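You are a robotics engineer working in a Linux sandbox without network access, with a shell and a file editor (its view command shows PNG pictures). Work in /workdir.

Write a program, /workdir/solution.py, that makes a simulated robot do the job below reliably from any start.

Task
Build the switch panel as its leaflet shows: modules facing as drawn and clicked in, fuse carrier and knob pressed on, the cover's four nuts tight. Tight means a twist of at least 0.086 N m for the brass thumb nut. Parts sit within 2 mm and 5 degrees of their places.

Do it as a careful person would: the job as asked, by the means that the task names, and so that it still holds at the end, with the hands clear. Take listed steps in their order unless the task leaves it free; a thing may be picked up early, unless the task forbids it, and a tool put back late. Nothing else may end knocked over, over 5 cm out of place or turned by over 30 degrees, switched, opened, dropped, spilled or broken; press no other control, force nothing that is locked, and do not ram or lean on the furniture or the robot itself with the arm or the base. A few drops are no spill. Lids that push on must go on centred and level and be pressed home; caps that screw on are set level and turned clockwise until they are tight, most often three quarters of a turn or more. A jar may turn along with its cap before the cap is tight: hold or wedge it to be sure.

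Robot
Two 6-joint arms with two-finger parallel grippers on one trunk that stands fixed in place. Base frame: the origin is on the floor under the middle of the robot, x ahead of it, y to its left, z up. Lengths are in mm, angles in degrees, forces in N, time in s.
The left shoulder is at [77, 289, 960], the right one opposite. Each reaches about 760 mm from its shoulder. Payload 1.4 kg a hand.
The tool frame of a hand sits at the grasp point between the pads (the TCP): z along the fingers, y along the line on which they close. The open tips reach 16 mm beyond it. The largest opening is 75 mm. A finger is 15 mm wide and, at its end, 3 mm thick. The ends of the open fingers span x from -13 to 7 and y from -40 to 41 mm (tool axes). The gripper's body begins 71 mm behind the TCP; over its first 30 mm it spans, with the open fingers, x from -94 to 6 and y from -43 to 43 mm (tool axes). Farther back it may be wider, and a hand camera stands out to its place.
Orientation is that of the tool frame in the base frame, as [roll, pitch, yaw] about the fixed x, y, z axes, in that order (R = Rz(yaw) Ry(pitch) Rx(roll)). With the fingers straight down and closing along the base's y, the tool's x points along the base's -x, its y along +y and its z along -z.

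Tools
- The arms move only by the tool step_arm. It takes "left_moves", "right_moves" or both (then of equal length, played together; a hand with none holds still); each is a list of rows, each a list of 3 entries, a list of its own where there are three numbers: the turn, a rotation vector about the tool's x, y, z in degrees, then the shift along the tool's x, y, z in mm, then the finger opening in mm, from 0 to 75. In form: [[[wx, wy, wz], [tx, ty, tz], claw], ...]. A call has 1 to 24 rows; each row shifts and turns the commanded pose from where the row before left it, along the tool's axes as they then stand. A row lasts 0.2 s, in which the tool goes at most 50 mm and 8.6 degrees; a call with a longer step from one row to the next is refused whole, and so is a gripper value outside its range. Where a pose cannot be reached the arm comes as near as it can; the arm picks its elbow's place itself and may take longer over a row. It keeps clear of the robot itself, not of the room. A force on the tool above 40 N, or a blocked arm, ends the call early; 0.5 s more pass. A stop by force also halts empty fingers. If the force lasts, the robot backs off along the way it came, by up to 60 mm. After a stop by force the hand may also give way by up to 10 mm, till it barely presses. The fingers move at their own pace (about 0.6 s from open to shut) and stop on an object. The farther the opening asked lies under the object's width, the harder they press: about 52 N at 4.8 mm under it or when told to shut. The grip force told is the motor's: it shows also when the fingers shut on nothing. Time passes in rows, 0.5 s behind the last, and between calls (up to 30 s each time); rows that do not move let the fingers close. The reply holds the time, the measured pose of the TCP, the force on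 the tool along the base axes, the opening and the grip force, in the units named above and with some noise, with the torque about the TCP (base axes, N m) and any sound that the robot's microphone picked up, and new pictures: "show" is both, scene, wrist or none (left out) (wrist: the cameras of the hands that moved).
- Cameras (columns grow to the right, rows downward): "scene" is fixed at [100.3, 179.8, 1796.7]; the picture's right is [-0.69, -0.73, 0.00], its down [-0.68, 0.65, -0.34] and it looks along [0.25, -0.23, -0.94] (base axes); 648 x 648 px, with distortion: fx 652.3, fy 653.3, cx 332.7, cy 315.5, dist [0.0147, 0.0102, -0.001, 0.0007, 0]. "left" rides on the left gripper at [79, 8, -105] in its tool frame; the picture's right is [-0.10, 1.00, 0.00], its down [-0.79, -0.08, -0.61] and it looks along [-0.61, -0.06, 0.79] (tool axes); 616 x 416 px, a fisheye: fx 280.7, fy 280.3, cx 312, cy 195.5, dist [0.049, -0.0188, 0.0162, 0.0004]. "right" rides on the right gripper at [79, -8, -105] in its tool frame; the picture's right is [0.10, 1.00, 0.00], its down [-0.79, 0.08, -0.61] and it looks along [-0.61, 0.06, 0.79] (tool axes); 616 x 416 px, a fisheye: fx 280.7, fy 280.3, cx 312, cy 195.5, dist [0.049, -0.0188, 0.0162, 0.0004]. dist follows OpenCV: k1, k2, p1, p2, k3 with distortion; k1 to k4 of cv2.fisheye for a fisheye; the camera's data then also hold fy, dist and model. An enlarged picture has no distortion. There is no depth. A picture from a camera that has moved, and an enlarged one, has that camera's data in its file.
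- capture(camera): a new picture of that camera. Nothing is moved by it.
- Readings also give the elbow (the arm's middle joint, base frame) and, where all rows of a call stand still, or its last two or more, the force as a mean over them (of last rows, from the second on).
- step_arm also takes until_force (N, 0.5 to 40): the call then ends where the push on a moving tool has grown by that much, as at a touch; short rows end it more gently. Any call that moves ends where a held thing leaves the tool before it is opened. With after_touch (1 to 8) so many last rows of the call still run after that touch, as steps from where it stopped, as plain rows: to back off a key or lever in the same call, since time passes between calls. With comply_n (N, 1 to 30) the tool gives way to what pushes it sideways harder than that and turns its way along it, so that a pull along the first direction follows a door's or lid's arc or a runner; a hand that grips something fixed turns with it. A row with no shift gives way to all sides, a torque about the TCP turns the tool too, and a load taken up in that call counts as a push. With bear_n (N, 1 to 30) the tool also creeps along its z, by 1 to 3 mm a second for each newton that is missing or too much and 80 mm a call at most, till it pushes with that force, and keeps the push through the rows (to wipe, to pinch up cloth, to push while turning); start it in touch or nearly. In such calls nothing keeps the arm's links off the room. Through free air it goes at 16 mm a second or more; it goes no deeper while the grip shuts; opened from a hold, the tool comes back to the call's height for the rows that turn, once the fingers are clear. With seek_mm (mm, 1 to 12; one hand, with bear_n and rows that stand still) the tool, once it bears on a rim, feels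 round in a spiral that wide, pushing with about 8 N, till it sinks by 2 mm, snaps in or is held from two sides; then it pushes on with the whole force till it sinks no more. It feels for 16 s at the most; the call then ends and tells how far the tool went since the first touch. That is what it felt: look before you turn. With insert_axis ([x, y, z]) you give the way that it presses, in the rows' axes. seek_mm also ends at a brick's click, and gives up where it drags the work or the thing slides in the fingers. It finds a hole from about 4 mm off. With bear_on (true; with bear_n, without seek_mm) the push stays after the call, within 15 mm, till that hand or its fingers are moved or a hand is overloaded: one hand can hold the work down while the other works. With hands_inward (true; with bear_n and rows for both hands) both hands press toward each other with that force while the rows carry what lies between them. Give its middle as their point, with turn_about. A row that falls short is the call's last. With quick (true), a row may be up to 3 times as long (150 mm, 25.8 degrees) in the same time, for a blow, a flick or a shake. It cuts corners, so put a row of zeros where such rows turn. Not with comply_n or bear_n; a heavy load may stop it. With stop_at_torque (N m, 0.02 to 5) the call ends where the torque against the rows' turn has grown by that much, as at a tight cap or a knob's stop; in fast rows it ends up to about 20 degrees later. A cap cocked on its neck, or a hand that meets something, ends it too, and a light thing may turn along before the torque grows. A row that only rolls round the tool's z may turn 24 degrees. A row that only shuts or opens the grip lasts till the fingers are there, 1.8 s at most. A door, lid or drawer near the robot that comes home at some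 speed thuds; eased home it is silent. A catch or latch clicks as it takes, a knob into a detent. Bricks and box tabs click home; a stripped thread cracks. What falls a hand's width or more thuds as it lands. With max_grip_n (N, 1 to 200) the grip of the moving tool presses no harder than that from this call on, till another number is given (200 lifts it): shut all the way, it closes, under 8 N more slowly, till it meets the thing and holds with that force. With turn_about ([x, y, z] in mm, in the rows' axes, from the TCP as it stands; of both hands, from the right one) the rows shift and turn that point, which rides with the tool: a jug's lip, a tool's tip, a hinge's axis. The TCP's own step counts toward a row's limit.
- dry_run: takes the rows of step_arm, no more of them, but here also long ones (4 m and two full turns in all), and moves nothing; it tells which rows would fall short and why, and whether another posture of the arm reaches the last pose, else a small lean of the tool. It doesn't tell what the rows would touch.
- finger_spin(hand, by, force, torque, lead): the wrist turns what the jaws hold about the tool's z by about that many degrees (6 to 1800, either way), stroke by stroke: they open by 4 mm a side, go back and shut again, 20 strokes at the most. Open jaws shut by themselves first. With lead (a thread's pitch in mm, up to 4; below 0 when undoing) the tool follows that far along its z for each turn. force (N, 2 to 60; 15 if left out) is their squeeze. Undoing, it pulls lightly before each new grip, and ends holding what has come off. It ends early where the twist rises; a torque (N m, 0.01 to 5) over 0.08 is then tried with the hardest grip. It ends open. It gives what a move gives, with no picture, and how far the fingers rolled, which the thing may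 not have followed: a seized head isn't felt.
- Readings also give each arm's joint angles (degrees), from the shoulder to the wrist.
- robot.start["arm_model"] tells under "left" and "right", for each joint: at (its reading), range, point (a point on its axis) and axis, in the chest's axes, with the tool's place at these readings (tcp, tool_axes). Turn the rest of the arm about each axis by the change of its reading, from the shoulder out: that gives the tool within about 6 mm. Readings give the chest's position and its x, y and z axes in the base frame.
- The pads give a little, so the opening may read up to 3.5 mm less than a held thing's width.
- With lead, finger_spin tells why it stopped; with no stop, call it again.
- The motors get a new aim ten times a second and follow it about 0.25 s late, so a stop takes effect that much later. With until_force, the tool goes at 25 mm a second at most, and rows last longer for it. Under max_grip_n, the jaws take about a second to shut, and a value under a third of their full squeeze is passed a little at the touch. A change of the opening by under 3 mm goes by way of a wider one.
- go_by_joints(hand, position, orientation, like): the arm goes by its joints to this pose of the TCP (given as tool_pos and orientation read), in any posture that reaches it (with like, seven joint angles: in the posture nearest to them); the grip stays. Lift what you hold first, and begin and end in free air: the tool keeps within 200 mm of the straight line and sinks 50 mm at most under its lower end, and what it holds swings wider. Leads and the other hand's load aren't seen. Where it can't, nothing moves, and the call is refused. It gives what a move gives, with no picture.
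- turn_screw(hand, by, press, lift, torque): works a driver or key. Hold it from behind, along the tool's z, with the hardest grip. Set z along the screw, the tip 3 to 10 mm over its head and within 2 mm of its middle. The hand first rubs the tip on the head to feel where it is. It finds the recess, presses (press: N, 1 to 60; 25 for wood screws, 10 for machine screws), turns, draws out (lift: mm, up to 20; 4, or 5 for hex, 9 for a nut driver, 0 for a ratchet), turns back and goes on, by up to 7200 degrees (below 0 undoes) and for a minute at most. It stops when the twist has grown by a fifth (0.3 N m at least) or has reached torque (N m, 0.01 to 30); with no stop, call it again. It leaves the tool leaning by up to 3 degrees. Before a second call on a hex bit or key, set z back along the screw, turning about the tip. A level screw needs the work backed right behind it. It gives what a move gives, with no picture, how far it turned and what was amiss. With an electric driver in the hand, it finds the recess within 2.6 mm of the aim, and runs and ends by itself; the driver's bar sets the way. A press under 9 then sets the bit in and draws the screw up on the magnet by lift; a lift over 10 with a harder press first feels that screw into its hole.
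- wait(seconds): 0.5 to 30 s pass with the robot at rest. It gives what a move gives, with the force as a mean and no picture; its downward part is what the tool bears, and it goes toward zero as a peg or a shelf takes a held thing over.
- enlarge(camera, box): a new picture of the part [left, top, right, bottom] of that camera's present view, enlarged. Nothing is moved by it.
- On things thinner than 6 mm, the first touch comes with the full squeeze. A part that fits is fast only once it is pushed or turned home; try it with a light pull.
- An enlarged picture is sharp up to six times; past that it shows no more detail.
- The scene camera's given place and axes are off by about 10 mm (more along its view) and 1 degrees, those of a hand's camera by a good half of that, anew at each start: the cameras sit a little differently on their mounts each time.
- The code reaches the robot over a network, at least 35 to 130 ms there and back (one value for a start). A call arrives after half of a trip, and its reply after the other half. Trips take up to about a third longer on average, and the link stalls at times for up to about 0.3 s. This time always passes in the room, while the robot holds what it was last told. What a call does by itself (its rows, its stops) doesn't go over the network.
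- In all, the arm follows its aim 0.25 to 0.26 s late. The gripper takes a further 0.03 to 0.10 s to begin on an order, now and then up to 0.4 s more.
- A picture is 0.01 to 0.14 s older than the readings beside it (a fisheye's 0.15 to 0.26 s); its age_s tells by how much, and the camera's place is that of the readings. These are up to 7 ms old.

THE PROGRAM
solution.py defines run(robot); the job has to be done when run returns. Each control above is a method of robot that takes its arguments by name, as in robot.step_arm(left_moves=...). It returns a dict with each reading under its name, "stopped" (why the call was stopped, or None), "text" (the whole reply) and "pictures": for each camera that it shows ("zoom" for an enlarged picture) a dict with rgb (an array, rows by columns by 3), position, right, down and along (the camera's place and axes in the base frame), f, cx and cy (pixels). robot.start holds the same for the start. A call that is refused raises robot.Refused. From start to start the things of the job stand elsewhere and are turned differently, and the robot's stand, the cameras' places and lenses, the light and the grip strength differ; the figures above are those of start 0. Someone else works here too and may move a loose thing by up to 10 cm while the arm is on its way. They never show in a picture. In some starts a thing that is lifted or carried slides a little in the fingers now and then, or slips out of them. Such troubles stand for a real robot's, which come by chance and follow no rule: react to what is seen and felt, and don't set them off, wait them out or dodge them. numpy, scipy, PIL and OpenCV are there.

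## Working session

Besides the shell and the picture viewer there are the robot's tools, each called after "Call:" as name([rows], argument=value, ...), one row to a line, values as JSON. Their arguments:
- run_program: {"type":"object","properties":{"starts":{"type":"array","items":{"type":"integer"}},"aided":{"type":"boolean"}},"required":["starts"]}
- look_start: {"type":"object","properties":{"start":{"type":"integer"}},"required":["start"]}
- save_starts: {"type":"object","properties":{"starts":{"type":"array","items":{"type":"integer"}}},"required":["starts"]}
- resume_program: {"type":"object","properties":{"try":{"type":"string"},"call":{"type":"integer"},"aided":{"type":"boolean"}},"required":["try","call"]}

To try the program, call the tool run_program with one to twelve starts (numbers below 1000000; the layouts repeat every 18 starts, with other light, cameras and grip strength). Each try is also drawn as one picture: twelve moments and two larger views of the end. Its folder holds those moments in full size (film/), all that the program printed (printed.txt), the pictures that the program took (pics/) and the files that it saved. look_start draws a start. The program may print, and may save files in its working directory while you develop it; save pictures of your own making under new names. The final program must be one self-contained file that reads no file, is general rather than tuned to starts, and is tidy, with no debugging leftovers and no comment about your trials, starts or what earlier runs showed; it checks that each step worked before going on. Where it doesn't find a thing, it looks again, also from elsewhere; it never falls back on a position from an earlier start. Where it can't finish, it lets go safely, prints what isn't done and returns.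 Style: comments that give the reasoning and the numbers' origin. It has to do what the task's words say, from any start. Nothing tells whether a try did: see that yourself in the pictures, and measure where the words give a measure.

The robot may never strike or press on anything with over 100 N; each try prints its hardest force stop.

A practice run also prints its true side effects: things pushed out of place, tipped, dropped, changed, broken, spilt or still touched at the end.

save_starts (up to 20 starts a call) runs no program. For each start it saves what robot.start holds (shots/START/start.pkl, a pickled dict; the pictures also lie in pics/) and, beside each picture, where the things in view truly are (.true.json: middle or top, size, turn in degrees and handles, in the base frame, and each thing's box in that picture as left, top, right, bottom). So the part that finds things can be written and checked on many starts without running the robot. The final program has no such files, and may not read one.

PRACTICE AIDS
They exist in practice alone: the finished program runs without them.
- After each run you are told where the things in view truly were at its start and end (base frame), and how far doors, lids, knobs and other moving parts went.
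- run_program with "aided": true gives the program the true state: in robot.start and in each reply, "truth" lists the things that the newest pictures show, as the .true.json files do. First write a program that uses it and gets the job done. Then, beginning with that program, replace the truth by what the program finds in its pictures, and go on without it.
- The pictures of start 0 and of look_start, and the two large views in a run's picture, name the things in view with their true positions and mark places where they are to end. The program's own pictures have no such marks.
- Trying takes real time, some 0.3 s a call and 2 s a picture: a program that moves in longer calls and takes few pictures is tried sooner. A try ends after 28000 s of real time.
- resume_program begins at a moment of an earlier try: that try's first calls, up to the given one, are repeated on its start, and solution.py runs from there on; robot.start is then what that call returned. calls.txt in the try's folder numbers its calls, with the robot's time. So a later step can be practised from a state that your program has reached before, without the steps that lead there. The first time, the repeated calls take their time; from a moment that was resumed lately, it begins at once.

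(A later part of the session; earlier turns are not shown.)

```bash
cd /workdir/dev; cat src/c_vision.py src/d_models.py
```

```text
# ----------------------------------------------------------------------------------------------
# Pictures, and fitting a model's edges to them
# ----------------------------------------------------------------------------------------------

class Picture:
    """A picture with its lens. Points are given in the camera's axes (right, down, along)."""

    def __init__(self, data):
        self.rgb = np.asarray(data["rgb"])[..., :3]
        self.f = np.array([data["f"], data.get("fy", data["f"])], float)
        self.c = np.array([data["cx"], data["cy"]], float)
        self.dist = data["dist"] if data.get("model") == "fisheye" else None
        self.told = pose(Rotation.from_matrix(np.array([data["right"], data["down"], data["along"]]).T).as_matrix(),
                         data["position"])
        self.smooth = cv2.GaussianBlur(self.rgb.astype(np.float32), (0, 0), 0.8)

    def project(self, X):
        X = np.asarray(X, float)
        if self.dist is None:
            return X[..., :2] / np.maximum(X[..., 2:], 1e-3) * self.f + self.c
        r = np.hypot(X[..., 0], X[..., 1])[..., None] + 1e-9
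        a = np.arctan2(r, X[..., 2:])
        k, a2 = self.dist, a * a
        return X[..., :2] / r * a * (1 + a2 * (k[0] + a2 * (k[1] + a2 * (k[2] + a2 * k[3])))) * self.f + self.c

    def inside(self, uv, margin=3):
        h, w = self.rgb.shape[:2]
        ok = (uv[..., 0] > margin) & (uv[..., 0] < w - 1 - margin) & (uv[..., 1] > margin) & (uv[..., 1] < h - 1 - margin)
        if self.dist is not None:  # the fisheye's corners are black
            ok &= np.linalg.norm(uv - self.c, axis=-1) < 1.08 * self.f[0]
        return ok

    def sample(self, uv):
        """Colours at a 2-D array of pixel positions."""
        uv = uv.astype(np.float32)
        return cv2.remap(self.smooth, uv[..., 0], uv[..., 1], cv2.INTER_LINEAR, borderMode=cv2.BORDER_REPLICATE)


def hidden(points, eye, planes, margin=0.0):
    """Which points lie behind a convex solid (rows n, d with n.x + d < 0 inside) seen from eye."""
    a = planes[:, :3] @ eye + planes[:, 3] - margin
    b = (points - eye) @ planes[:, :3].T
    t = -a / np.where(np.abs(b) < 1e-9, 1e-9, b)
    enter = np.where(b < 0, t, 0).max(axis=1)
    leave = np.where(b >= 0, t, 1).min(axis=1)
    return enter < np.minimum(leave, 1)


def moved_solid(T, planes, margin=0.0):
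    """A convex solid put at pose T and grown by a margin."""
    n = planes[:, :3] @ T[:3, :3].T
    return np.c_[n, planes[:, 3] - n @ T[:3, 3] - margin]


def thinned(items, most):
    return items[np.linspace(0, len(items) - 1, min(len(items), most)).astype(int)]


def visible_edges(model, T, picture, screens=(), most=450):
    """The model's edge samples in view at pose T (in the camera's axes).

    Gives points, tangents and outward directions in the model's axes, the colour step that is
    expected across each, and which are details. Screens are solids (camera's axes) in the way.
    """
    e = model.edges
    eye = inv(T)[:3, 3]
    view = unit(eye - e["point"])
    a, b = (e["n1"] * view).sum(1), (e["n2"] * view).sum(1)
    rim = (np.maximum(a, b) > 0.05) & (np.minimum(a, b) <= 0.0)
    crease = (np.minimum(a, b) > 0.12) & e["crease"]
    out = unit(np.cross(e["tangent"], view))
    out *= np.sign((out * e["out"]).sum(1))[:, None]
    # A rounded edge shows its outline one radius off the axis of the rounding.
    point = e["point"] + out * e["radius"][:, None]
    keep = np.flatnonzero(rim | crease)
    X = apply(T, point[keep])
    keep = thinned(keep[(X[:, 2] > 20) & picture.inside(picture.project(X))], 3 * most)
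    for k, planes in enumerate(model.solids):
        keep = keep[(e["solid"][keep] == k) | ~hidden(point[keep], eye, planes, -0.2)]
    for planes in screens:
        keep = keep[~hidden(apply(T, point[keep]), np.zeros(3), planes)]
    keep = thinned(keep, most)
    step = np.where(rim[:, None], e["rim_step"], e["crease_step"])
    return point[keep], e["tangent"][keep], out[keep], step[keep], e["detail"][keep]


def edge_normals(picture, T, point, tangent, out):
    """Pixel positions, outward unit normals in the picture, and pixels per mm."""
    X = apply(T, point)
    uv = picture.project(X)
    along = unit(picture.project(X + 0.1 * tangent @ T[:3, :3].T) - uv)
    normal = np.c_[-along[:, 1], along[:, 0]]
    across = ((picture.project(X + 0.1 * out @ T[:3, :3].T) - uv) * normal).sum(1) / 0.1
    return uv, normal * np.sign(across)[:, None], np.abs(across)


def edge_responses(picture, uv, normal, step, span):
    """How much the picture looks like the expected edge at each pixel offset along the normal."""
    offsets = np.arange(-span - 1, span + 2)
    along = np.c_[normal[:, 1], -normal[:, 0]]
    line = uv[:, None] + offsets[None, :, None] * normal[:, None]
    profile = sum(picture.sample(line + k * along[:, None]) for k in (-1.5, 0, 1.5)) / 3
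    # Relative to the local brightness, so that light and shade count alike.
    slope = (profile[:, :-2] - profile[:, 2:]) / (profile[:, 1:-1].mean(2, keepdims=True) + 25)
    signed = (slope * step[:, None]).sum(2)
    return np.where(step.any(1)[:, None], np.maximum(signed, 0), np.linalg.norm(slope, axis=2))


def edge_peaks(response, count=3, least=0.045):
    """Sub-pixel offsets and strengths of each row's strongest peaks."""
    a, b, c = response[:, :-2], response[:, 1:-1], response[:, 2:]
    height = np.where((b >= a) & (b > c) & (b > least), b, 0)
    best = np.argsort(-height, axis=1)[:, :count]
    a, b, c, height = (np.take_along_axis(m, best, 1) for m in (a, b, c, height))
    offset = best + 1 - response.shape[1] // 2 + np.clip(0.5 * (a - c) / np.minimum(a - 2 * b + c, -1e-6), -0.5, 0.5)
    return offset, np.where(height > 0.3 * height[:, :1], height, 0)


def pixel_jacobian(picture, T, point, normal):
    """Change of each point's offset along its normal with a twist of the model about its origin."""
    X = apply(T, point)
    uv = picture.project(X)
    g = np.stack([((picture.project(X + 0.05 * T[:3, k]) - uv) * normal).sum(1) / 0.05 for k in range(3)], 1)
    return np.c_[g, np.radians(np.cross(point, g))]


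class Fit:
    """A model's pose T in the camera's axes, with the share and number of edge samples found.

    details is the share found of the marks that tell kinds and turns apart. info and gradient are
    the normal equations that the picture alone gives at T.
    """

    def __init__(self, T, share=0.0, count=0, details=0.0, info=None, gradient=None):
        self.T, self.share, self.count, self.details, self.info, self.gradient = T, share, count, details, info, gradient


def fit_edges(model, T, picture, spread, screens=(), spans=(4.0, 2.0, 1.0, 0.6), prior=None):
    """Refine the pose T of a model by pulling its edges onto the picture's.

    spread: how far (6 numbers or a covariance, in the model's axes) it may lie from the prior pose.
    spans: how far (mm) to either side the edges are sought in each round.
    """
    spread = np.asarray(spread, float)
    pull = np.linalg.inv(spread) if spread.ndim == 2 else np.diag(spread ** -2.0)
    prior = T if prior is None else prior
    for span_mm in spans:
        point, tangent, out, step, detail = visible_edges(model, T, picture, screens)
        if len(point) < 12:
            return Fit(T)
        uv, normal, scale = edge_normals(picture, T, point, tangent, out)
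        span = int(max(3, span_mm * np.median(scale)))
        offset, strength = edge_peaks(edge_responses(picture, uv, normal, step, span + 1))
        J = pixel_jacobian(picture, T, point, normal)
        # Neighbouring samples share their errors, so the picture counts as 40 samples at the most.
        worth = min(1.0, 40.0 / len(point))
        for width in np.geomspace(max(span / 2, 1.0), max(span / 6, 0.6), 4):
            miss = offset - ((picture.project(apply(T, point)) - uv) * normal).sum(1)[:, None]
            liking = np.sqrt(np.minimum(strength, 0.5) / 0.5) / (1 + (miss / width) ** 2) ** 2
            pick = liking.argmax(1)[:, None]
            miss, weight = np.take_along_axis(miss, pick, 1)[:, 0], np.take_along_axis(liking, pick, 1)[:, 0]
            w = weight * worth / max(0.5, width / 2) ** 2
            info, gradient = J.T @ (J * w[:, None]), J.T @ (w * miss)
            change = np.linalg.solve(info + pull, gradient + pull @ twist(inv(T) @ prior))
            T = T @ untwist(change)
    found = (weight > 0) & (np.abs(miss) < np.maximum(1.3, 0.3 * scale))
    return Fit(T, found.mean(), found.sum(), (found[detail].sum() + 2) / (detail.sum() + 3), info, gradient - info @ change)


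def scan(model, poses, picture, axes, reach, screens=(), keep=2):
    """Slide each of the poses along two axes (camera's axes) by up to reach; the best few places."""
    grid = np.stack(np.meshgrid(*[np.linspace(-reach, reach, 21)] * 2), -1).reshape(-1, 2)
    found, slopes = [], None
    for T in poses:
        point, tangent, out, step, _ = visible_edges(model, T, picture, screens, 120)
        if len(point) < 12:
            continue
        uv, normal, scale = edge_normals(picture, T, point, tangent, out)
        if slopes is None:  # blurred so that no edge falls between the grid's places
            blur = max(0.8, 0.06 * reach * np.median(scale))
            smooth = cv2.GaussianBlur(picture.rgb.astype(np.float32), (0, 0), blur)
            level = (smooth.mean(2, keepdims=True) + 25) * 8 / (2.5 * blur)
            slopes = [cv2.Sobel(smooth, -1, *order) / level for order in ((1, 0), (0, 1))]
        moves = np.array([picture.project(apply(T, point) + axis) - uv for axis in axes])
        where = (uv + np.einsum("ga,apc->gpc", grid, moves)).astype(np.float32)
        dx, dy = (cv2.remap(slope, where, None, cv2.INTER_LINEAR) for slope in slopes)
        nx, ny = normal.T[:, :, None].astype(np.float32)
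        across, along = dx * nx + dy * ny, np.linalg.norm(dx * ny - dy * nx, axis=2)
        strength = np.where(step.any(1), -(across * step).sum(2), np.linalg.norm(across, axis=2))
        score = (np.maximum(strength - along, 0) / (np.abs(strength) + 0.15)).sum(1) / (len(point) + 10)
        for _ in range(keep):
            best = score.argmax()
            found.append((score[best], shift(*grid[best] @ axes) @ T))
            score[np.linalg.norm(grid - grid[best], axis=1) < reach / 3] = -1
    return sorted(found, key=lambda entry: -entry[0])[:keep]
# ----------------------------------------------------------------------------------------------
# Shapes of the things (measured in enlarged pictures). A thing's origin is the middle of its
# underside; x runs to the right and y upward in the leaflet's drawing.
# ----------------------------------------------------------------------------------------------

# How the colour (red, green, blue) inside an edge differs from that outside.
BRIGHT, ANY = unit(np.ones(3)), np.zeros(3)
DARK = -BRIGHT
RED, WARM, BLUER = unit(np.array([[0.0, -1, -1], [1, 0, -1], [-0.4, 0, 1]]))
UP = np.array([0.0, 0, 1])


def rectangle(width, length, x=0.0, y=0.0):
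    return np.array([[-width, -length], [width, -length], [width, length], [-width, length]]) / 2 + [x, y]


def circle(diameter, x=0.0, y=0.0, corners=24):
    a = np.arange(corners) * 2 * np.pi / corners
    return np.c_[np.cos(a), np.sin(a)] * diameter / 2 + [x, y]


def at(outline, z):
    return np.c_[outline, np.zeros(len(outline)) + z]


def hull(points):
    return np.unique(ConvexHull(points).equations.round(6), axis=0)


class Model:
    """Edge samples for fitting, and the convex solids that hide what lies behind them."""

    VECTORS = ("tangent", "n1", "n2", "out")

    def __init__(self, spacing=1.5):
        self.spacing, self.edges, self.solids, self.corners, self.detail = spacing, {}, [], [], False

    @property
    def radius(self):
        return np.linalg.norm(self.edges["point"], axis=1).max()

    @property
    def height(self):
        return max(corners[:, 2].max() for corners in self.corners)

    def extend(self, edges):
        self.edges = {name: np.concatenate([self.edges[name], column]) if self.edges else column
                      for name, column in edges.items()}

    def line(self, a, b, n1, n2, out, rim_step, crease_step=None, radius=0.0, solid=-1):
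        """An edge between faces with the normals n1 and n2. It shows as a rim where only one of
        them is in view, and (given a crease_step) as a crease where both are."""
        count = max(1, round(np.linalg.norm(b - a) / self.spacing))
        edge = dict(tangent=unit(b - a), n1=n1, n2=n2, out=out, rim_step=rim_step, crease=crease_step is not None,
                    crease_step=ANY if crease_step is None else crease_step, radius=radius, solid=solid, detail=self.detail)
        self.extend({"point": a + np.outer((np.arange(count) + 0.5) / count, b - a),
                     **{name: np.array([value] * count) for name, value in edge.items()}})

    def mark(self, ring, step):
        """A patch of another colour on a face."""
        n = unit(np.cross(ring[1] - ring[0], ring[2] - ring[1]))
        for a, b in zip(ring, np.roll(ring, -1, 0)):
            self.line(a, b, n, n, np.cross(b - a, n), step, step)

    def solid(self, corners):
        self.solids.append(hull(corners))
        self.corners.append(corners)
        return len(self.solids) - 1

    def block(self, outline, low, high, step, radius=0.0, bottom=True, sides=True, foot=None):
        """An upright prism whose edges are rounded by radius (the lower ones by foot, if given)."""
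        lo, hi, foot = at(outline, low), at(outline, high), radius if foot is None else foot
        solid = self.solid(np.r_[lo, hi])
        up = unit(np.cross(hi[1] - hi[0], hi[2] - hi[1]))
        side = unit(np.cross(np.roll(lo, -1, 0) - lo, UP))
        before = np.roll(side, 1, 0)
        inward = -(side + before) / (1 + (side * before).sum(1))[:, None]
        sole, lo, hi = lo + (inward + UP) * foot, lo + (inward + UP) * radius, hi + (inward - UP) * radius
        for i, j in zip(range(len(lo)), np.roll(range(len(lo)), -1)):
            self.line(hi[i], hi[j], up, side[i], up + side[i], step, None, radius, solid)
            if bottom:
                self.line(sole[i], sole[j], -UP, side[i], side[i] - UP, step, None, foot, solid)
            if sides:
                self.line(lo[i], hi[i], side[i], before[i], side[i] + before[i], step, None, radius, solid)

    def hole(self, outline, low, high, step, low_step=None, solid=0):
        """An opening through a solid; its lower rim counts only with a low_step."""
        hi = at(outline, high)
        for a, b in zip(hi, np.roll(hi, -1, 0)):
            wall = unit(np.cross(UP, b - a))
            self.line(a, b, UP, wall, UP + wall, step, solid=solid)
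            if low_step is not None:
                drop = UP * (high - low)
                self.line(a - drop, b - drop, -UP, wall, wall - UP, low_step, solid=solid)

    def add(self, other, T):
        """Make another model, put at pose T, a part of this one."""
        edges = {name: column @ T[:3, :3].T if name in self.VECTORS else column for name, column in other.edges.items()}
        edges["point"] = apply(T, edges["point"])
        edges["solid"] = np.where(edges["solid"] < 0, -1, edges["solid"] + len(self.solids))
        self.extend(edges)
        self.solids += [moved_solid(T, planes) for planes in other.solids]
        self.corners += [apply(T, corners) for corners in other.corners]


TABLE = 740.0  # height of the table's top
DECK = 49.0  # height of the base's deck
ROW, PITCH = 37.0, 22.5  # the two rows of slots lie this far off the middle; width of one place
STUDS = [(119.0 * a, 66.0 * b) for a, b in ((-1, -1), (1, 1), (1, -1), (-1, 1))]  # crosswise
STUD_HEIGHT, COVER_THICKNESS, COVER_REST, COVER_BAR = 12.0, 4.0, 12.0, 26.8
BODY, FLANGE = 20.0, 30.0  # a module's body ends, and its flange on top of it, at these heights
NARROW, WIDE, LENGTH = 21.7, 44.2, 45.0  # a flange's size

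# The leaflet's steps 2 to 6: which module goes where on the deck.
LEAFLET = ([(kind, (place - 3.5) * PITCH, ROW) for place, kind in enumerate(["fuse base", "lamp"] + ["rocker"] * 4)]
           + [("dimmer", 3 * PITCH, ROW)]
           + [(kind, (2 * place - 3) * PITCH, -ROW) for place, kind in enumerate(["usb"] + ["socket"] * 3)])
WIDTH = {"fuse base": NARROW, "lamp": NARROW, "rocker": NARROW, "dimmer": WIDE, "usb": WIDE, "socket": WIDE}

GREY = ("usb", "fuse base")  # the other modules are white
# The turn after which a thing is the same again; 0 for the round ones.
SYMMETRY = {"rocker": 360, "dimmer": 360, "usb": 360, "socket": 360, "base": 360, "knob": 0, "nut": 0,
            "fuse base": 180, "lamp": 180, "carrier": 180, "cover": 180}


def base_model():
    model = Model(4.0)
    model.block(rectangle(270, 165), DECK - 4, DECK, ANY, bottom=False, sides=False)
    for kind, x, y in LEAFLET:
        model.hole(rectangle(WIDTH[kind] - 2.4, 38.8, x, y), DECK - 4, DECK, BLUER, -WARM)
    model.solid(np.r_[at(rectangle(268, 163), 0), at(rectangle(268, 163), DECK - 4.5)])
    model.spacing = 0.8
    for x, y in STUDS:
        model.block(circle(5, x, y, 12), DECK, DECK + STUD_HEIGHT, BRIGHT, bottom=False)
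    return model


def cover_model():
    model = Model(2.5)
    model.block(rectangle(277.5, 173), 0, COVER_THICKNESS, WARM, sides=False)
    for y in (-ROW, ROW):
        model.hole(rectangle(181.5, 2 * ROW - COVER_BAR, 0, y), 0, COVER_THICKNESS, WARM, WARM)
    # The windows leave five bars to hide things; the plate as a whole does not.
    model.solids, model.corners = [], []
    model.edges["solid"][:] = -1
    for bar in [rectangle(48, 173, x, 0) for x in (-114.7, 114.7)] + [rectangle(182, 25.8, 0, y) for y in (-73.6, 0, 73.6)]:
        model.solid(np.r_[at(bar, 0.5), at(bar, COVER_THICKNESS - 0.5)])
    return model


@functools.cache
def part_model(kind, fallen=False):
    model = Model()
    if kind == "carrier":
        model.block(rectangle(9.2, 22.4), 1.8, 10, ANY)  # the plug, above its chamfer
    elif kind == "knob":
        model.block(circle(24.1), 0, 15.2, DARK, 2.4, foot=0.5)
    elif kind == "nut":
        model.block(circle(12), 0, 4, WARM)
    else:
        model.block(rectangle(WIDTH[kind], LENGTH), BODY, FLANGE, ANY if kind in GREY else BRIGHT, 0.2 if kind == "fuse base" else 1.1)
        body = rectangle(WIDTH[kind] - 3.2, 38)
        if fallen:  # the chamfered foot and the flange's underside are in view then
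            model.block(body, 0, BODY, DARK, foot=3.0)
            model.mark(at(body[::-1], BODY), DARK)
        else:
            model.block(body, 1.5, BODY, DARK, bottom=False)
    model.detail = True
    if kind == "carrier":
        model.block(rectangle(16, 32), 9.5, 22, -WARM, 1.1)
    elif kind == "knob":
        model.mark(at(circle(16.1), 15.3), BRIGHT)
    elif kind == "nut":
        model.block(circle(19), 4, 14, WARM, 0.5)
        model.hole(circle(5.5, corners=12), 0, 14, ANY, solid=1)
    elif kind == "fuse base":
        model.mark(at(rectangle(9.8, 22.2), FLANGE), DARK)
    elif kind == "lamp":
        model.block(rectangle(14.5, 27.1), FLANGE - 2, FLANGE + 3, RED, 0.8, bottom=False, sides=False)
    elif kind == "rocker":
        key, mark = rectangle(17, 36), rectangle(12, 5, 0, -13)
        model.solid(np.r_[at(key, FLANGE), at(key, 33.2 - key[:, 1] / 9.5)])
        model.mark(at(mark, 33.5 - mark[:, 1] / 9.5), RED)
    elif kind == "dimmer":
        model.solid(np.r_[at(circle(6, corners=8), FLANGE), at(circle(6, corners=8), FLANGE + 10)])
        for angle in np.radians([-120, -72, -24, 24, 72, 120]):
            model.mark(at(circle(2.1, 17.5 * np.sin(angle), 17.5 * np.cos(angle), 8), FLANGE), DARK)
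    elif kind == "usb":
        model.mark(at(circle(3.4, 15.1, 16.2, 12), FLANGE), BRIGHT)
        for y in (4.2, -10.9):
            model.mark(at(rectangle(16.3, 8.3, 0, y), FLANGE), BRIGHT)
    elif kind == "socket":
        for diameter, x, y in ((8.2, 0, 10.5), (6, -9.5, -9.5), (6, 9.5, -9.5)):
            model.mark(at(circle(diameter, x, y, 14), FLANGE), DARK)
    return model


def resting(model, R):
    """The pose with the axes R in which a part touches the table, its middle over the origin."""
    lowest = (np.concatenate(model.corners) @ R[2]).min()
    return pose(R, (*-R[:2, 2] * model.height / 2, TABLE - lowest))


# The outline of one finger as its camera sees it (tool axes; y from the pad outward): up the
# slanting back edge, round the tip, and down the outside of the straight front.
FINGER_OUTLINE = np.array([[-43.3, 1.55, -26.8], [-8.1, -0.3, 13.85], [3.9, 0.15, 17.0], [5.45, 2.0, 16.2],
                           [5.15, 3.1, 15.0], [5.4, 7.6, -11.1], [5.7, 17.15, -34.6]])
# A finger's body in slices along the tool's z: (z, x of its back edge, thickness).
FINGER_SLICES = ((16.3, -5.0, 3.0), (-11.0, -33.0, 7.7), (-35.0, -58.0, 17.3), (-58.0, -75.0, 25.0))
FINGER_FRONT, FINGER_TIP = 5.7, 16.3


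def hand_models(opening):
    """The fingers' outline, and the solids of the fingers and the gripper's body."""
    outline, body = Model(), Model()
    front = np.array([1.0, 0, 0])
    for side in (-1, 1):
        mirror, apart = np.array([1, side, 1]), np.array([0, opening / 2, 0])
        points = (FINGER_OUTLINE + apart) * mirror
            outline.line(a, b, front, front, np.cross(b - a, [0.6, 0, -0.8]), ANY, ANY)
        slices = [(np.array([[x, y, z] for x in (back, FINGER_FRONT) for y in (-0.3, thickness)]) + apart) * mirror
                  for z, back, thickness in FINGER_SLICES]
        for a, b in zip(slices, slices[1:]):
            body.solid(np.r_[a, b])
    body.solid(np.r_[at(rectangle(108, 170, -42), -101), at(rectangle(108, 170, -42), -55)])
    return outline, body
```

```bash
cd /workdir/dev; cat src/e_scene.py src/f_find.py
```

```text
# ----------------------------------------------------------------------------------------------
# What is where: one Kalman filter for the arms' reading errors and the poses of all things
# ----------------------------------------------------------------------------------------------

def carry(T):
    """Turns a small twist in some axes into the same motion in the axes that lie at T in them."""
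    R, (x, y, z) = T[:3, :3].T, np.radians(T[:3, 3])
    return np.block([[R, R @ [[0, z, -y], [-z, 0, x], [y, -x, 0]]], [np.zeros((3, 3)), R]])


class Hand(Arm):
    """An arm with a model of how its true pose differs from its readings."""

    # For each joint: a fixed offset, a part that changes with the posture, the play, and the sag
    # under the hand's weight. Then the shoulder's place and the camera's seat on the hand.
    OFFSET, WANDER, SLACK, SAG, STAND, SEAT = (slice(a, b) for a, b in itertools.pairwise((0, 6, 12, 18, 24, 27, 33)))
    SPREAD = np.r_[1.5, 1.5, 1.5, 3.5, 2.5, 2.5, 0.2, 0.2, 0.2, 0.45, 0.35, 0.4, 0.4 * PLAY, 0, 0.7, 0.7, 1.5, 1.5, 0,
                   10, 10, 8, 4, 4, 7, 0.6, 0.6, 0.6]

    def __init__(self, robot, side, first):
        super().__init__(robot, side)
        self.states = np.arange(first, first + len(self.SPREAD))
        self.errors = np.zeros(len(self.SPREAD))
        self.errors[self.SLACK] = PLAY
        self.lens = Picture(robot.start["pictures"][side])
        self.mount = inv(forward(self.sign, self.q)) @ self.lens.told
        self.seen_at = self.q.copy()
        # The gripper's body, which fills this patch of every picture, is a neutral grey.
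        self.grey = np.median(self.lens.rgb[330:400, 230:400].reshape(-1, 3), axis=0) + 4.0

    def bump(self, change):
        self.errors = self.errors + change

    def factors(self, q, sense):
        """What the four kinds of joint error are multiplied by at these readings."""
        weight = forward(self.sign, q + np.r_[np.zeros((1, 6)), 0.01 * np.eye(6)])[:, 2] @ [-44, 0, -120, 1]
        lever = (weight[0] - weight[1:]) / np.radians(0.01) / 300
        # The hand's weight takes up the play of a joint that it turns; else the link trails the motor.
        return np.array([np.ones(6), np.full(6, self.nearness(q)), np.clip(lever / 0.04 - sense, -1, 1), lever])

    def nearness(self, q):
        return np.exp(-np.linalg.norm(q - self.seen_at) / 40)

    def joint_error(self, q, sense):
        return (self.factors(q, sense) * self.errors[:24].reshape(4, 6)).sum(0)

    @property
    def T(self):
        """The tool's true pose."""
        return shift(*self.errors[self.STAND]) @ forward(self.sign, self.q + self.joint_error(self.q, self.sense))

    @property
    def eye(self):
        """The camera's true pose in the tool's axes."""
        return self.mount @ untwist(self.errors[self.SEAT])

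    def rough_reading(self, T):
        """The joint readings for true tool poses (any array of them), to within a degree."""
        return backward(self.sign, shift(*-self.errors[self.STAND]) @ T) - self.errors[self.OFFSET]

    def rough_links(self, q):
        return [shift(*self.errors[self.STAND]) @ T for T in links(self.sign, q + self.errors[self.OFFSET])]

    def reading(self, T, sense=0):
        q = self.rough_reading(T)
        if spare(q) < -1:
            raise Trouble(f"a pose is out of the {self.side} arm's reach")
        return q + self.errors[self.OFFSET] - self.joint_error(q, sense)

    def lower(self, T, within, lever=0.0, rise=16.0):
        """Come down onto the pose T from above, each joint slowly and from a known side.

        Friction and play then act alike each time, so what one approach misses by, the next makes
        good. Joints that a descent hardly turns are given a run-up. It is near enough when no point
        up to lever from the tool is off by more than within.
        """
        run = self.reading(T) - self.reading(shift(z=rise) @ T)
        J = jacobian(self.sign, self.reading(T))
        way = np.where(run < 0, -1.0, 1.0)
        way[[0, 4, 5]] = 1, -np.sign(J[:3, 0] @ J[:3, 4]), 1  # so that the run-ups partly cancel
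        run = way * np.maximum(np.abs(run), 2 * PLAY + 0.9)
        run[1] -= max(0.0, rise + J[2] @ run) / J[2, 1]
        goal = self.reading(T, way)
        for _ in range(3):
            self.follow([goal - left * run for left in (1, 1, 0.7, 0.42, 0.22, 0.09, 0.02, 0, 0)])
            if globals().get("VERBOSE"): log("  lower", (self.q - goal) * way, "lead", self.lead() * way, "run", run)  #DEV
            self.learn()
            if np.linalg.norm(J @ (self.q - goal) * [1, 1, 0.4, 0, 0, np.radians(lever)]) < within:
                break

    def slide(self, way, step=4.0):
        """Move straight by this vector (base axes) from where the last move was to end."""
        T = shift(*self.errors[self.STAND]) @ forward(self.sign, self.goal + self.errors[self.OFFSET])
        shares = np.linspace(0, 1, 2 + int(np.linalg.norm(way) / step))[1:]
        self.follow([self.rough_reading(shift(*share * np.array(way)) @ T) for share in shares])

    @property
    def short(self):
        """How far (base axes) the tool stands from where the last move was to end."""
        return forward(self.sign, self.q)[:3, 3] - forward(self.sign, self.goal)[:3, 3]


class Thing:
    """Something with a pose T on its parent: a hand, another thing, or (None) the room."""

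    def __init__(self, kind, states):
        self.kind, self.looks, self.states = kind, kind, states
        self.model = base_model() if kind == "base" else cover_model() if kind == "cover" else part_model(kind)
        self.local, self.parent, self.known = np.eye(4), None, False
        self.origin = self.seat = None  # where it was picked up; the seat on the base that it is in
        self.turned = 0.0  # how far a nut has been screwed on
        self.lost = self.fallen = False  # it was known before; it does not stand upright

    def bump(self, change):
        self.local = self.local @ untwist(change)

    @property
    def T(self):
        return self.local if self.parent is None else self.parent.T @ self.local


class Scene:
    # What a picture cannot tell however sharp it is: the models are only so exact.
    FLOOR = np.diag([0.1, 0.1, 0.25, 0.25, 0.25, 0.1]) ** 2

    def __init__(self, robot):
        size = len(Hand.SPREAD)
        self.hands = [Hand(robot, "right", 0), Hand(robot, "left", size)]
        kinds = ["base", "cover"] + [kind for kind, _, _ in LEAFLET] + ["knob", "carrier"] + ["nut"] * len(STUDS)
        self.things = [Thing(kind, 2 * size + 6 * k + np.arange(6)) for k, kind in enumerate(kinds)]
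        self.base, self.cover = self.things[:2]
        self.fixed, self.upset = [], set()  # kinds and seats of what is fitted; kinds of which one may have fallen
        self.P = np.diag(np.r_[Hand.SPREAD, Hand.SPREAD, np.zeros(6 * len(kinds))] ** 2)

    @property
    def known(self):
        return [thing for thing in self.things if thing.known]

    def held(self, hand):
        return next((thing for thing in self.known if thing.parent is hand), None)

    def put(self, thing, T, parent, spread):
        """Start afresh with a thing at pose T in the room."""
        thing.parent, thing.local, thing.known = parent, T if parent is None else inv(parent.T) @ T, True
        self.P[thing.states], self.P[:, thing.states] = 0, 0
        self.loosen(thing, spread)

    def lose(self, thing):
        """A thing has to be sought again; where it was last stays noted."""
        thing.local, thing.parent, thing.seat, thing.turned = thing.T, None, None, 0.0
        thing.known, thing.lost = False, True
        self.upset.add(thing.kind)

    def fix(self, thing, seat):
        """A thing that sits in its seat is a part of the base from now on."""
        self.base.model.add(thing.model, seat)
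        self.things.remove(thing)
        self.fixed.append((thing.kind, seat))

    def loosen(self, thing, spread):
        """The thing may have moved by this much (sideways, up, tilt, turn)."""
        R = np.kron(np.eye(2), thing.T[:3, :3])
        self.P[np.ix_(thing.states, thing.states)] += R.T @ np.diag(np.array(spread)[[0, 0, 1, 2, 2, 3]] ** 2.0) @ R

    def arrive(self, hand):
        """Before a picture: the part of the error that changes with the posture is partly forgotten."""
        moved = np.abs(hand.q - hand.seen_at).max() > 0.15
        kept, states = hand.nearness(hand.q) * (0.9 if moved else 0.99), hand.states[Hand.WANDER]
        hand.errors[Hand.WANDER] *= kept
        self.P[states] *= kept
        self.P[:, states] *= kept
        self.P[states, states] += (1 - kept ** 2) * Hand.SPREAD[Hand.WANDER] ** 2
        hand.seen_at = hand.q.copy()

    def expect(self, hand, thing):
        """The thing's pose in the hand's camera (None: the hand's own), and its change with each state."""
        H, local = np.zeros((6, len(self.P))), np.eye(4)
        while isinstance(thing, Thing):
            H[:, thing.states] = carry(local)
            local, thing = thing.local @ local, thing.parent or "room"
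        if thing == "room":
            tool, factors = hand.T, hand.factors(hand.q, hand.sense)
            J = np.kron(np.eye(2), tool[:3, :3].T) @ jacobian(hand.sign, hand.q + hand.joint_error(hand.q, hand.sense))
            H[:, hand.states[Hand.STAND]] = -carry(local)[:, :3]
            local = inv(tool) @ local
            H[:, hand.states[:24]] = -np.tile(carry(local) @ J, 4) * factors.ravel()
        T = inv(hand.eye) @ local
        H[:, hand.states[Hand.SEAT]] = -carry(T)
        return T, H

    def doubt(self, H):
        return H @ self.P @ H.T + self.FLOOR

    def absorb(self, hand, thing, fit, limit=30.0):
        """Take in a fit, unless it is too far (chi squared over limit) from what was expected."""
        total = np.zeros(len(self.P))
        for round_ in range(3):
            T, H = self.expect(hand, thing)
            S = self.doubt(H)
            gain = np.linalg.inv(fit.info @ S + np.eye(6))
            pull = gain @ (fit.info @ (twist(inv(T) @ fit.T) + H @ total) + fit.gradient)
            fit.chi = getattr(fit, "chi", pull @ S @ pull)  #DEV
            if round_ == 0 and pull @ S @ pull > limit:
                return False
            change = self.P @ H.T @ pull - total
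            total += change
            for owner in self.hands + self.things:
                owner.bump(change[owner.states])
        PH = self.P @ H.T
        self.P = self.P - PH @ gain @ fit.info @ PH.T
        self.P = (self.P + self.P.T) / 2
        return True


class View:
    """A picture from a hand's camera, with what is known of the scene."""

    def __init__(self, scene, hand, data):
        self.scene, self.hand, self.picture = scene, hand, Picture(data)
        self.fingers, self.body = hand_models(hand.width)
        scene.arrive(hand)

    @property
    def camera(self):
        return self.hand.T @ self.hand.eye

    def screens(self, but=None, near=None):
        """The solids that may hide a thing or a place, in the camera's axes, a little larger than life."""
        solids = [moved_solid(inv(self.hand.eye), planes, 1.2) for planes in self.body.solids]
        seen_from = inv(self.camera)
        near, size = (near, 35) if but is None else (but.T[:3, 3], but.model.radius)
        for thing in self.scene.known:
            if thing is not but and np.linalg.norm(thing.T[:3, 3] - near) < thing.model.radius + size + 60:
                # What a thing rests on, or what rests on it, hides it only with its true size.
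                margin = -0.5 if but is not None and (but.parent is thing or thing.parent is but) else 0.8
                solids += [moved_solid(seen_from @ thing.T, planes, margin) for planes in thing.model.solids]
        return solids

    def in_sight(self, points):
        """Which of these points lie in the picture, not behind the hand, and not at too flat a slant."""
        X = apply(inv(self.camera), points)
        free = self.picture.inside(self.picture.project(X), 8) & (unit(self.camera[:3, 3] - points)[:, 2] > 0.3)
        for planes in self.body.solids:
            free &= ~hidden(X, np.zeros(3), moved_solid(inv(self.hand.eye), planes, 2.0))
        return free

    def shows(self, thing):
        """The share of a thing that is in sight."""
        return self.in_sight(apply(thing.T, thing.model.edges["point"][::5])).mean()

    def clear_at(self, point):
        """Whether a part at this point would show whole, and steeply enough to read its marks."""
        return self.in_sight(at(circle(74, *point[:2], 10), point[2] + 5)).all() and unit(self.camera[:3, 3] - point)[2] > 0.5

    def fit(self, thing, guess=None):
        """Fit a thing (None: the fingers), searching as far as its place is in doubt, or round a guess."""
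        model, screens = (self.fingers, ()) if thing is None else (thing.model, self.screens(thing))
        prior, H = self.scene.expect(self.hand, thing)
        S = self.scene.doubt(H)
        T, spread = (prior, 2.5 * np.sqrt(np.diag(S))) if guess is None else (inv(self.camera) @ guess, np.repeat([20, 6], 3))
        reach, swing = spread[:3].max(), np.radians(spread[3:].max()) * min(model.radius, 100)
        starts = [T]
        if reach + swing > 6:
            # The fingers are slid across the view at several depths. Other things are slid in the
            # directions that explain a shift across the view best: mostly over the table.
            if thing is None:
                axes, poses = np.eye(3)[:2], [shift(*unit(T[:3, 3]) * depth) @ T for depth in np.linspace(-reach, reach, 7)]
            else:
                across, doubt = np.linalg.svd(T[None, :3, 3])[2][1:], T[:3, :3] @ S[:3, :3] @ T[:3, :3].T
                axes = np.linalg.solve(across @ doubt @ across.T, across @ doubt) if guess is None else self.camera[:2, :3]
                count = 1 + 2 * int(min(swing / max(1.5, reach / 7), 8))
                poses = [T @ pose(from_rotvec(thing.T[2, :3] * angle))
                         for angle in (np.arange(count) - count // 2) * 2 * spread[3:].max() / count]
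            starts = [found for _, found in scan(model, poses, self.picture, axes, max(reach, 6), screens, 3)] or starts
        far = np.clip((reach + swing) / (1 if starts[0] is T else 4), 2, 8)
        fits = [fit_edges(model, start, self.picture, 4 * S, screens, np.geomspace(far, 0.6, 3 + int(far / 3)), prior) for start in starts]
        return max(fits, key=lambda fit: fit.share)

    def track(self, thing, least=0.55):
        """Refine a thing's pose, and with it the arm's; tells whether it was found."""
        fit = self.fit(thing)
        before = self.scene.expect(self.hand, thing)[0]  #DEV
        found = fit.share > least and fit.count >= 20 and self.scene.absorb(self.hand, thing, fit)
        track_log(self, thing, fit, before, found)  #DEV
        return found
# ----------------------------------------------------------------------------------------------
# Finding things whose place is not known
# ----------------------------------------------------------------------------------------------

def ramp(value, low, high):
    return np.clip((value - low) / (high - low), 0, 1)


def colours(rgb, grey):
    """How much each pixel looks like each kind of surface (0 to 1).

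    Against the gripper's grey, log(red / blue) is about -0.37 on the table, under -0.9 on the fuse
    carrier, 0 on white, grey and black, and over 0.5 on brown, red, yellow and brass.
    """
    red, green, blue = np.moveaxis(np.log((rgb + 4.0) / grey), -1, 0)
    warm, reddish = red - blue, red - green
    table = ramp(warm, -0.12, -0.24) * ramp(warm, -0.85, -0.65) * ramp(blue - green, 0.0, 0.06)
    yellow = ramp(green - blue, 0.2, 0.4) * ramp(reddish - 0.6 * warm, 0.0, -0.1) * ramp(warm, 0.2, 0.4)
    return {"table": table, "solid": 1 - table, "neutral": ramp(np.abs(warm), 0.25, 0.13), "blue": ramp(warm, -0.65, -0.85),
            "yellow": yellow, "brown": ramp(reddish, 0.12, 0.25) * (1 - yellow), "warm": ramp(warm, 0.2, 0.4)}


class Plan:
    """A view redrawn as from straight above, true for things at height z."""

    LOW, HIGH = np.array([130.0, -650]), np.array([870.0, 650])  # all that the arms can reach

    def __init__(self, view, z, step, without=()):
        self.step = step
        x, y = np.meshgrid(*(np.arange(a, b, step) for a, b in zip(self.LOW, self.HIGH)), indexing="ij")
        X = apply(inv(view.camera), np.stack([x, y, np.full_like(x, z)], -1))
        uv = view.picture.project(X)
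        covered = cv2.dilate(silhouette(view, [(view.body, view.hand.T)] + [(thing.model, thing.T) for thing in without]), np.ones((7, 7)))
        covered = cv2.remap(covered, uv.astype(np.float32), None, cv2.INTER_NEAREST)
        self.known = ((X[..., 2] > 50) & view.picture.inside(uv) & (covered == 0)).astype(np.float32)
        self.maps = {name: (value * self.known).astype(np.float32)
                     for name, value in colours(view.picture.sample(uv), view.hand.grey).items()}

    def place(self, index):
        return self.LOW + self.step * np.asarray(index)

    def mean(self, name, kernel, doubt=0.15):
        """A map's mean under a kernel, over the pixels in view; a share doubt counts as unlike."""
        kernel = kernel / kernel.sum()
        seen, total = (cv2.filter2D(self.known * m, -1, kernel, borderType=cv2.BORDER_CONSTANT) for m in (1, self.maps[name]))
        return np.maximum(total, 0) / (doubt + (1 - doubt) * np.maximum(seen, 0))


def silhouette(view, placed):
    """A mask of where these (model, pose) pairs show in the picture."""
    mask = np.zeros(view.picture.rgb.shape[:2], np.uint8)
    for model, T in placed:
        for corners in model.corners:
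            X = apply(inv(view.camera) @ T, corners)
            if len(X) <= 8:  # the fisheye bends long edges
                X = (X[:, None, None] + np.linspace(0, 0.5, 4)[:, None] * (X - X[:, None])[:, :, None]).reshape(-1, 3)
            uv = view.picture.project(X[X[:, 2] > 5])
            if len(uv) > 2:
                cv2.fillConvexPoly(mask, cv2.convexHull(np.clip(uv, -4000, 4000).astype(np.int32)), 1)
    return mask


# The large things as seen from above: the height of their top and its colours, outermost first.
DRAWINGS = {
    "base": (DECK, [("neutral", rectangle(270, 165))] + [("warm", rectangle(178, 38, 0, y)) for y in (-ROW, ROW)]),
    "filled base": (DECK, [("neutral", rectangle(270, 165))] + [("solid", rectangle(178, 38, 0, y)) for y in (-ROW, ROW)]),
    "cover": (COVER_REST + COVER_THICKNESS, [("solid", rectangle(277, 173)), ("brown", rectangle(277, 173))]
              + [("table", rectangle(181, 47, 0, y)) for y in (-ROW, ROW)]),
    "panel": (DECK + COVER_THICKNESS, [("brown", rectangle(277, 173))] + [("neutral", rectangle(181, 47, 0, y)) for y in (-ROW, ROW)]),
}


def locate_large(view, kind):
    """The likeliest pose of the base or the cover by its colours (to half a turn), and its score."""
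    height, drawing = DRAWINGS[kind]
    plan, best = Plan(view, TABLE + height, 5.0), (0.0, None)
    names = list(dict.fromkeys(name for name, _ in drawing))
    for yaw in range(0, 180, 4):
        canvas = np.zeros((71, 71), np.uint8)
        for name, outline in drawing:
            corners = (outline @ turn("z", yaw)[:2, :2].T / plan.step + 35)[:, ::-1]
            cv2.fillConvexPoly(canvas, np.round(corners * 16).astype(np.int32), names.index(name) + 1, shift=4)
        score = np.prod([plan.mean(name, (canvas == k + 1).astype(np.float32), 0.3)
                         for k, name in enumerate(names) if (canvas == k + 1).any()], axis=0)
        if score.max() > best[0]:
            index = np.unravel_index(score.argmax(), score.shape)
            best = score.max(), flat(*plan.place(index), TABLE + (COVER_REST if kind == "cover" else 0), yaw)
    return best


def find_large(view, thing):
    """Find the base or the cover by its colours, then by its edges; tells whether that worked."""
    score, rough = locate_large(view, thing.looks)
    if score < 0.2:
        return False
    if thing.known:  # it is the arm that is in doubt
        fit = view.fit(thing, rough @ flat(0, 0, 0, 180 * round((yaw_of(thing.T) - yaw_of(rough)) / 180)))
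        return fit.share > 0.7 and view.scene.absorb(view.hand, thing, fit)
    fits = []
    for flip in range(0, SYMMETRY[thing.kind], 180):  # the slots tell which way round the base lies
        view.scene.put(thing, rough @ flat(0, 0, 0, flip), None, (30, 0.2, 0.1, 6))
        fits.append((view.fit(thing, thing.T), thing.local))
    fits.sort(key=lambda entry: -entry[0].share)
    fit, thing.local = fits[0]
    log("large", thing.kind, round(score, 2), [(round(f.share, 2), f.count) for f, _ in fits])  #DEV
    thing.known = (fit.share > max([0.7] + [other.share + 0.04 for other, _ in fits[1:]]) and fit.count > 120
                   and view.scene.absorb(view.hand, thing, fit))
    return thing.known


def blobs(view, room):
    """The middles of the patches on the table that are of a part's size and no known thing."""
    plan = Plan(view, TABLE + 15, 2.0, view.scene.known)
    # A part that shows against a wall would merge with it, so only what shows against the table counts.
    eye, cells = view.camera[:3, 3], plan.place(np.moveaxis(np.indices(plan.known.shape), 0, -1))
    behind = eye[:2] + (cells - eye[:2]) * (eye[2] - TABLE) / (eye[2] - TABLE - 15)
    plan.known *= room.on_table(*np.moveaxis(behind - room.corner, -1, 0), 6)
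    solid = cv2.morphologyEx((plan.maps["solid"] * plan.known > 0.5).astype(np.uint8), cv2.MORPH_CLOSE, np.ones((3, 3)))
    depth = cv2.GaussianBlur(cv2.distanceTransform(solid, cv2.DIST_L2, 5), (0, 0), 1.0) * plan.step
    ring = np.zeros((41, 41), np.float32)
    cv2.circle(ring, (20, 20), 18, 1, 4)
    peaks = (depth == cv2.dilate(depth, np.ones((13, 13)))) & (depth > 5) & (depth < 34) & (plan.mean("table", ring, 0.05) > 0.25)
    found = []
    for index in sorted(np.argwhere(peaks), key=lambda index: -depth[tuple(index)]):
        point = np.r_[plan.place(index), TABLE + 15]
        if room.holds(point) and all(np.linalg.norm(point - other) > 22 for other in found):
            found.append(point)
    return found


@dataclasses.dataclass
class Guess:
    """What a patch in a picture may be: a part of some kind at the pose T in the room."""
    score: float
    kind: str
    fit: Fit
    T: np.ndarray

    @property
    def fallen(self):
        return tilt_of(self.T) > 12

    def rivals(self, other):
        """Whether the difference matters. How a part lies matters little, for it is looked at anew once righted."""
        if self.kind != other.kind or self.fallen != other.fallen:
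            return self.kind != other.kind or tilt_of(inv(self.T) @ other.T) > 30
        return not self.fallen and abs(wrap(yaw_of(self.T) - yaw_of(other.T), SYMMETRY[self.kind] or 1)) > 30


def attitudes(kind, upset):
    """The ways in which a part may rest: upright and, after an upset, leaning, on a side or on its top."""
    spins = (0, 90) if SYMMETRY[kind] and WIDTH.get(kind) != WIDE else (0,)
    others = [turn("y", tilt) @ turn("z", spin) for tilt in (45, 85, 150) for spin in spins] + [turn("y", 180)]
    return [np.eye(3)] + others * upset


def identify(view, point, kinds):
    """Guesses at the part near a point, the best first. The point lies 15 mm over what the part rests on."""
    camera, screens, picture = view.camera, view.screens(near=point), view.picture
    table, light = colours(picture.smooth, view.hand.grey)["table"], picture.smooth.mean(2)
    clear = 1 - silhouette(view, [(view.body, view.hand.T)] + [(thing.model, thing.T) for thing in view.scene.known])
    ray, floor = point - camera[:3, 3], point[2] - 15
    rim = int(2.5 * picture.f[0] / np.linalg.norm(ray)) | 1
    # The table's own colour at this place; dark or blue parts are told from it by brightness and hue.
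    usual = np.median(picture.smooth[table >= min(0.9, table.max())], axis=0) + 4
    ratio = (picture.smooth + 4) / usual
    bare = table * ramp(ratio.mean(2), 0.5, 0.75) * ramp(ratio[..., 2] / ratio[..., 0], 1.3, 1.15)

    def likeness(kind, model, T):
        """A part covers the table, the table shows round it, and a white module that stands looks white."""
        inner = silhouette(view, [(model, T)])
        outer = (cv2.dilate(inner, np.ones((3 * rim, 3 * rim))) - cv2.dilate(inner, np.ones((rim, rim)))) * clear
        filled = ((1 - bare) * inner * clear).sum() / (inner.sum() + 1)
        alone = ramp((table * outer).sum() / (outer.sum() + 1), 0.2, 0.6)
        white = ((light > 1.5 * usual.mean()) * inner).sum() / (inner.sum() + 1)
        tone = ramp(white, 0.35, 0.15) if kind == "usb" else ramp(white, 0.05, 0.2) if kind in WIDTH and kind not in GREY else 1
        return filled * alone * (tone if tilt_of(T) < 30 else 1)

    guesses = []
    for kind, R in [(kind, R) for kind in kinds for R in attitudes(kind, kind in view.scene.upset)]:
        stands = tilt_of(R) == 0
        model = part_model(kind, not stands)
        rest = shift(z=floor - TABLE) @ resting(model, R)
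        x, y, _ = point + ray * (apply(rest, UP * model.height / 2)[2] - point[2]) / ray[2]
        # The outline is sought first; the marks then tell which of its equal turns is right.
        period = 90 if WIDTH.get(kind) == WIDE else min(180, SYMMETRY[kind])
        poses = [inv(camera) @ flat(x, y, 0, yaw) @ rest for yaw in range(0, 360 if tilt_of(R) % 180 else max(period, 1), 10)]
        spread = (6, 6, 6, 2, 2, 8) if stands else (6, 6, 6, 12, 12, 12)
        for _, T in scan(model, poses, picture, camera[:2, :3], 22, screens, 1):
            for yaw in range(0, SYMMETRY[kind], period) if period else (0,):
                fit = fit_edges(model, T @ flat(0, 0, 0, yaw), picture, spread, screens, (3.5, 2, 1.2, 0.8, 0.6))
                looks = likeness(kind, model, camera @ fit.T) if floor == TABLE else 1
                guesses.append(Guess(fit.share * np.sqrt(fit.details) * looks, kind, fit, camera @ fit.T))
    return sorted(guesses, key=lambda guess: -guess.score)
```

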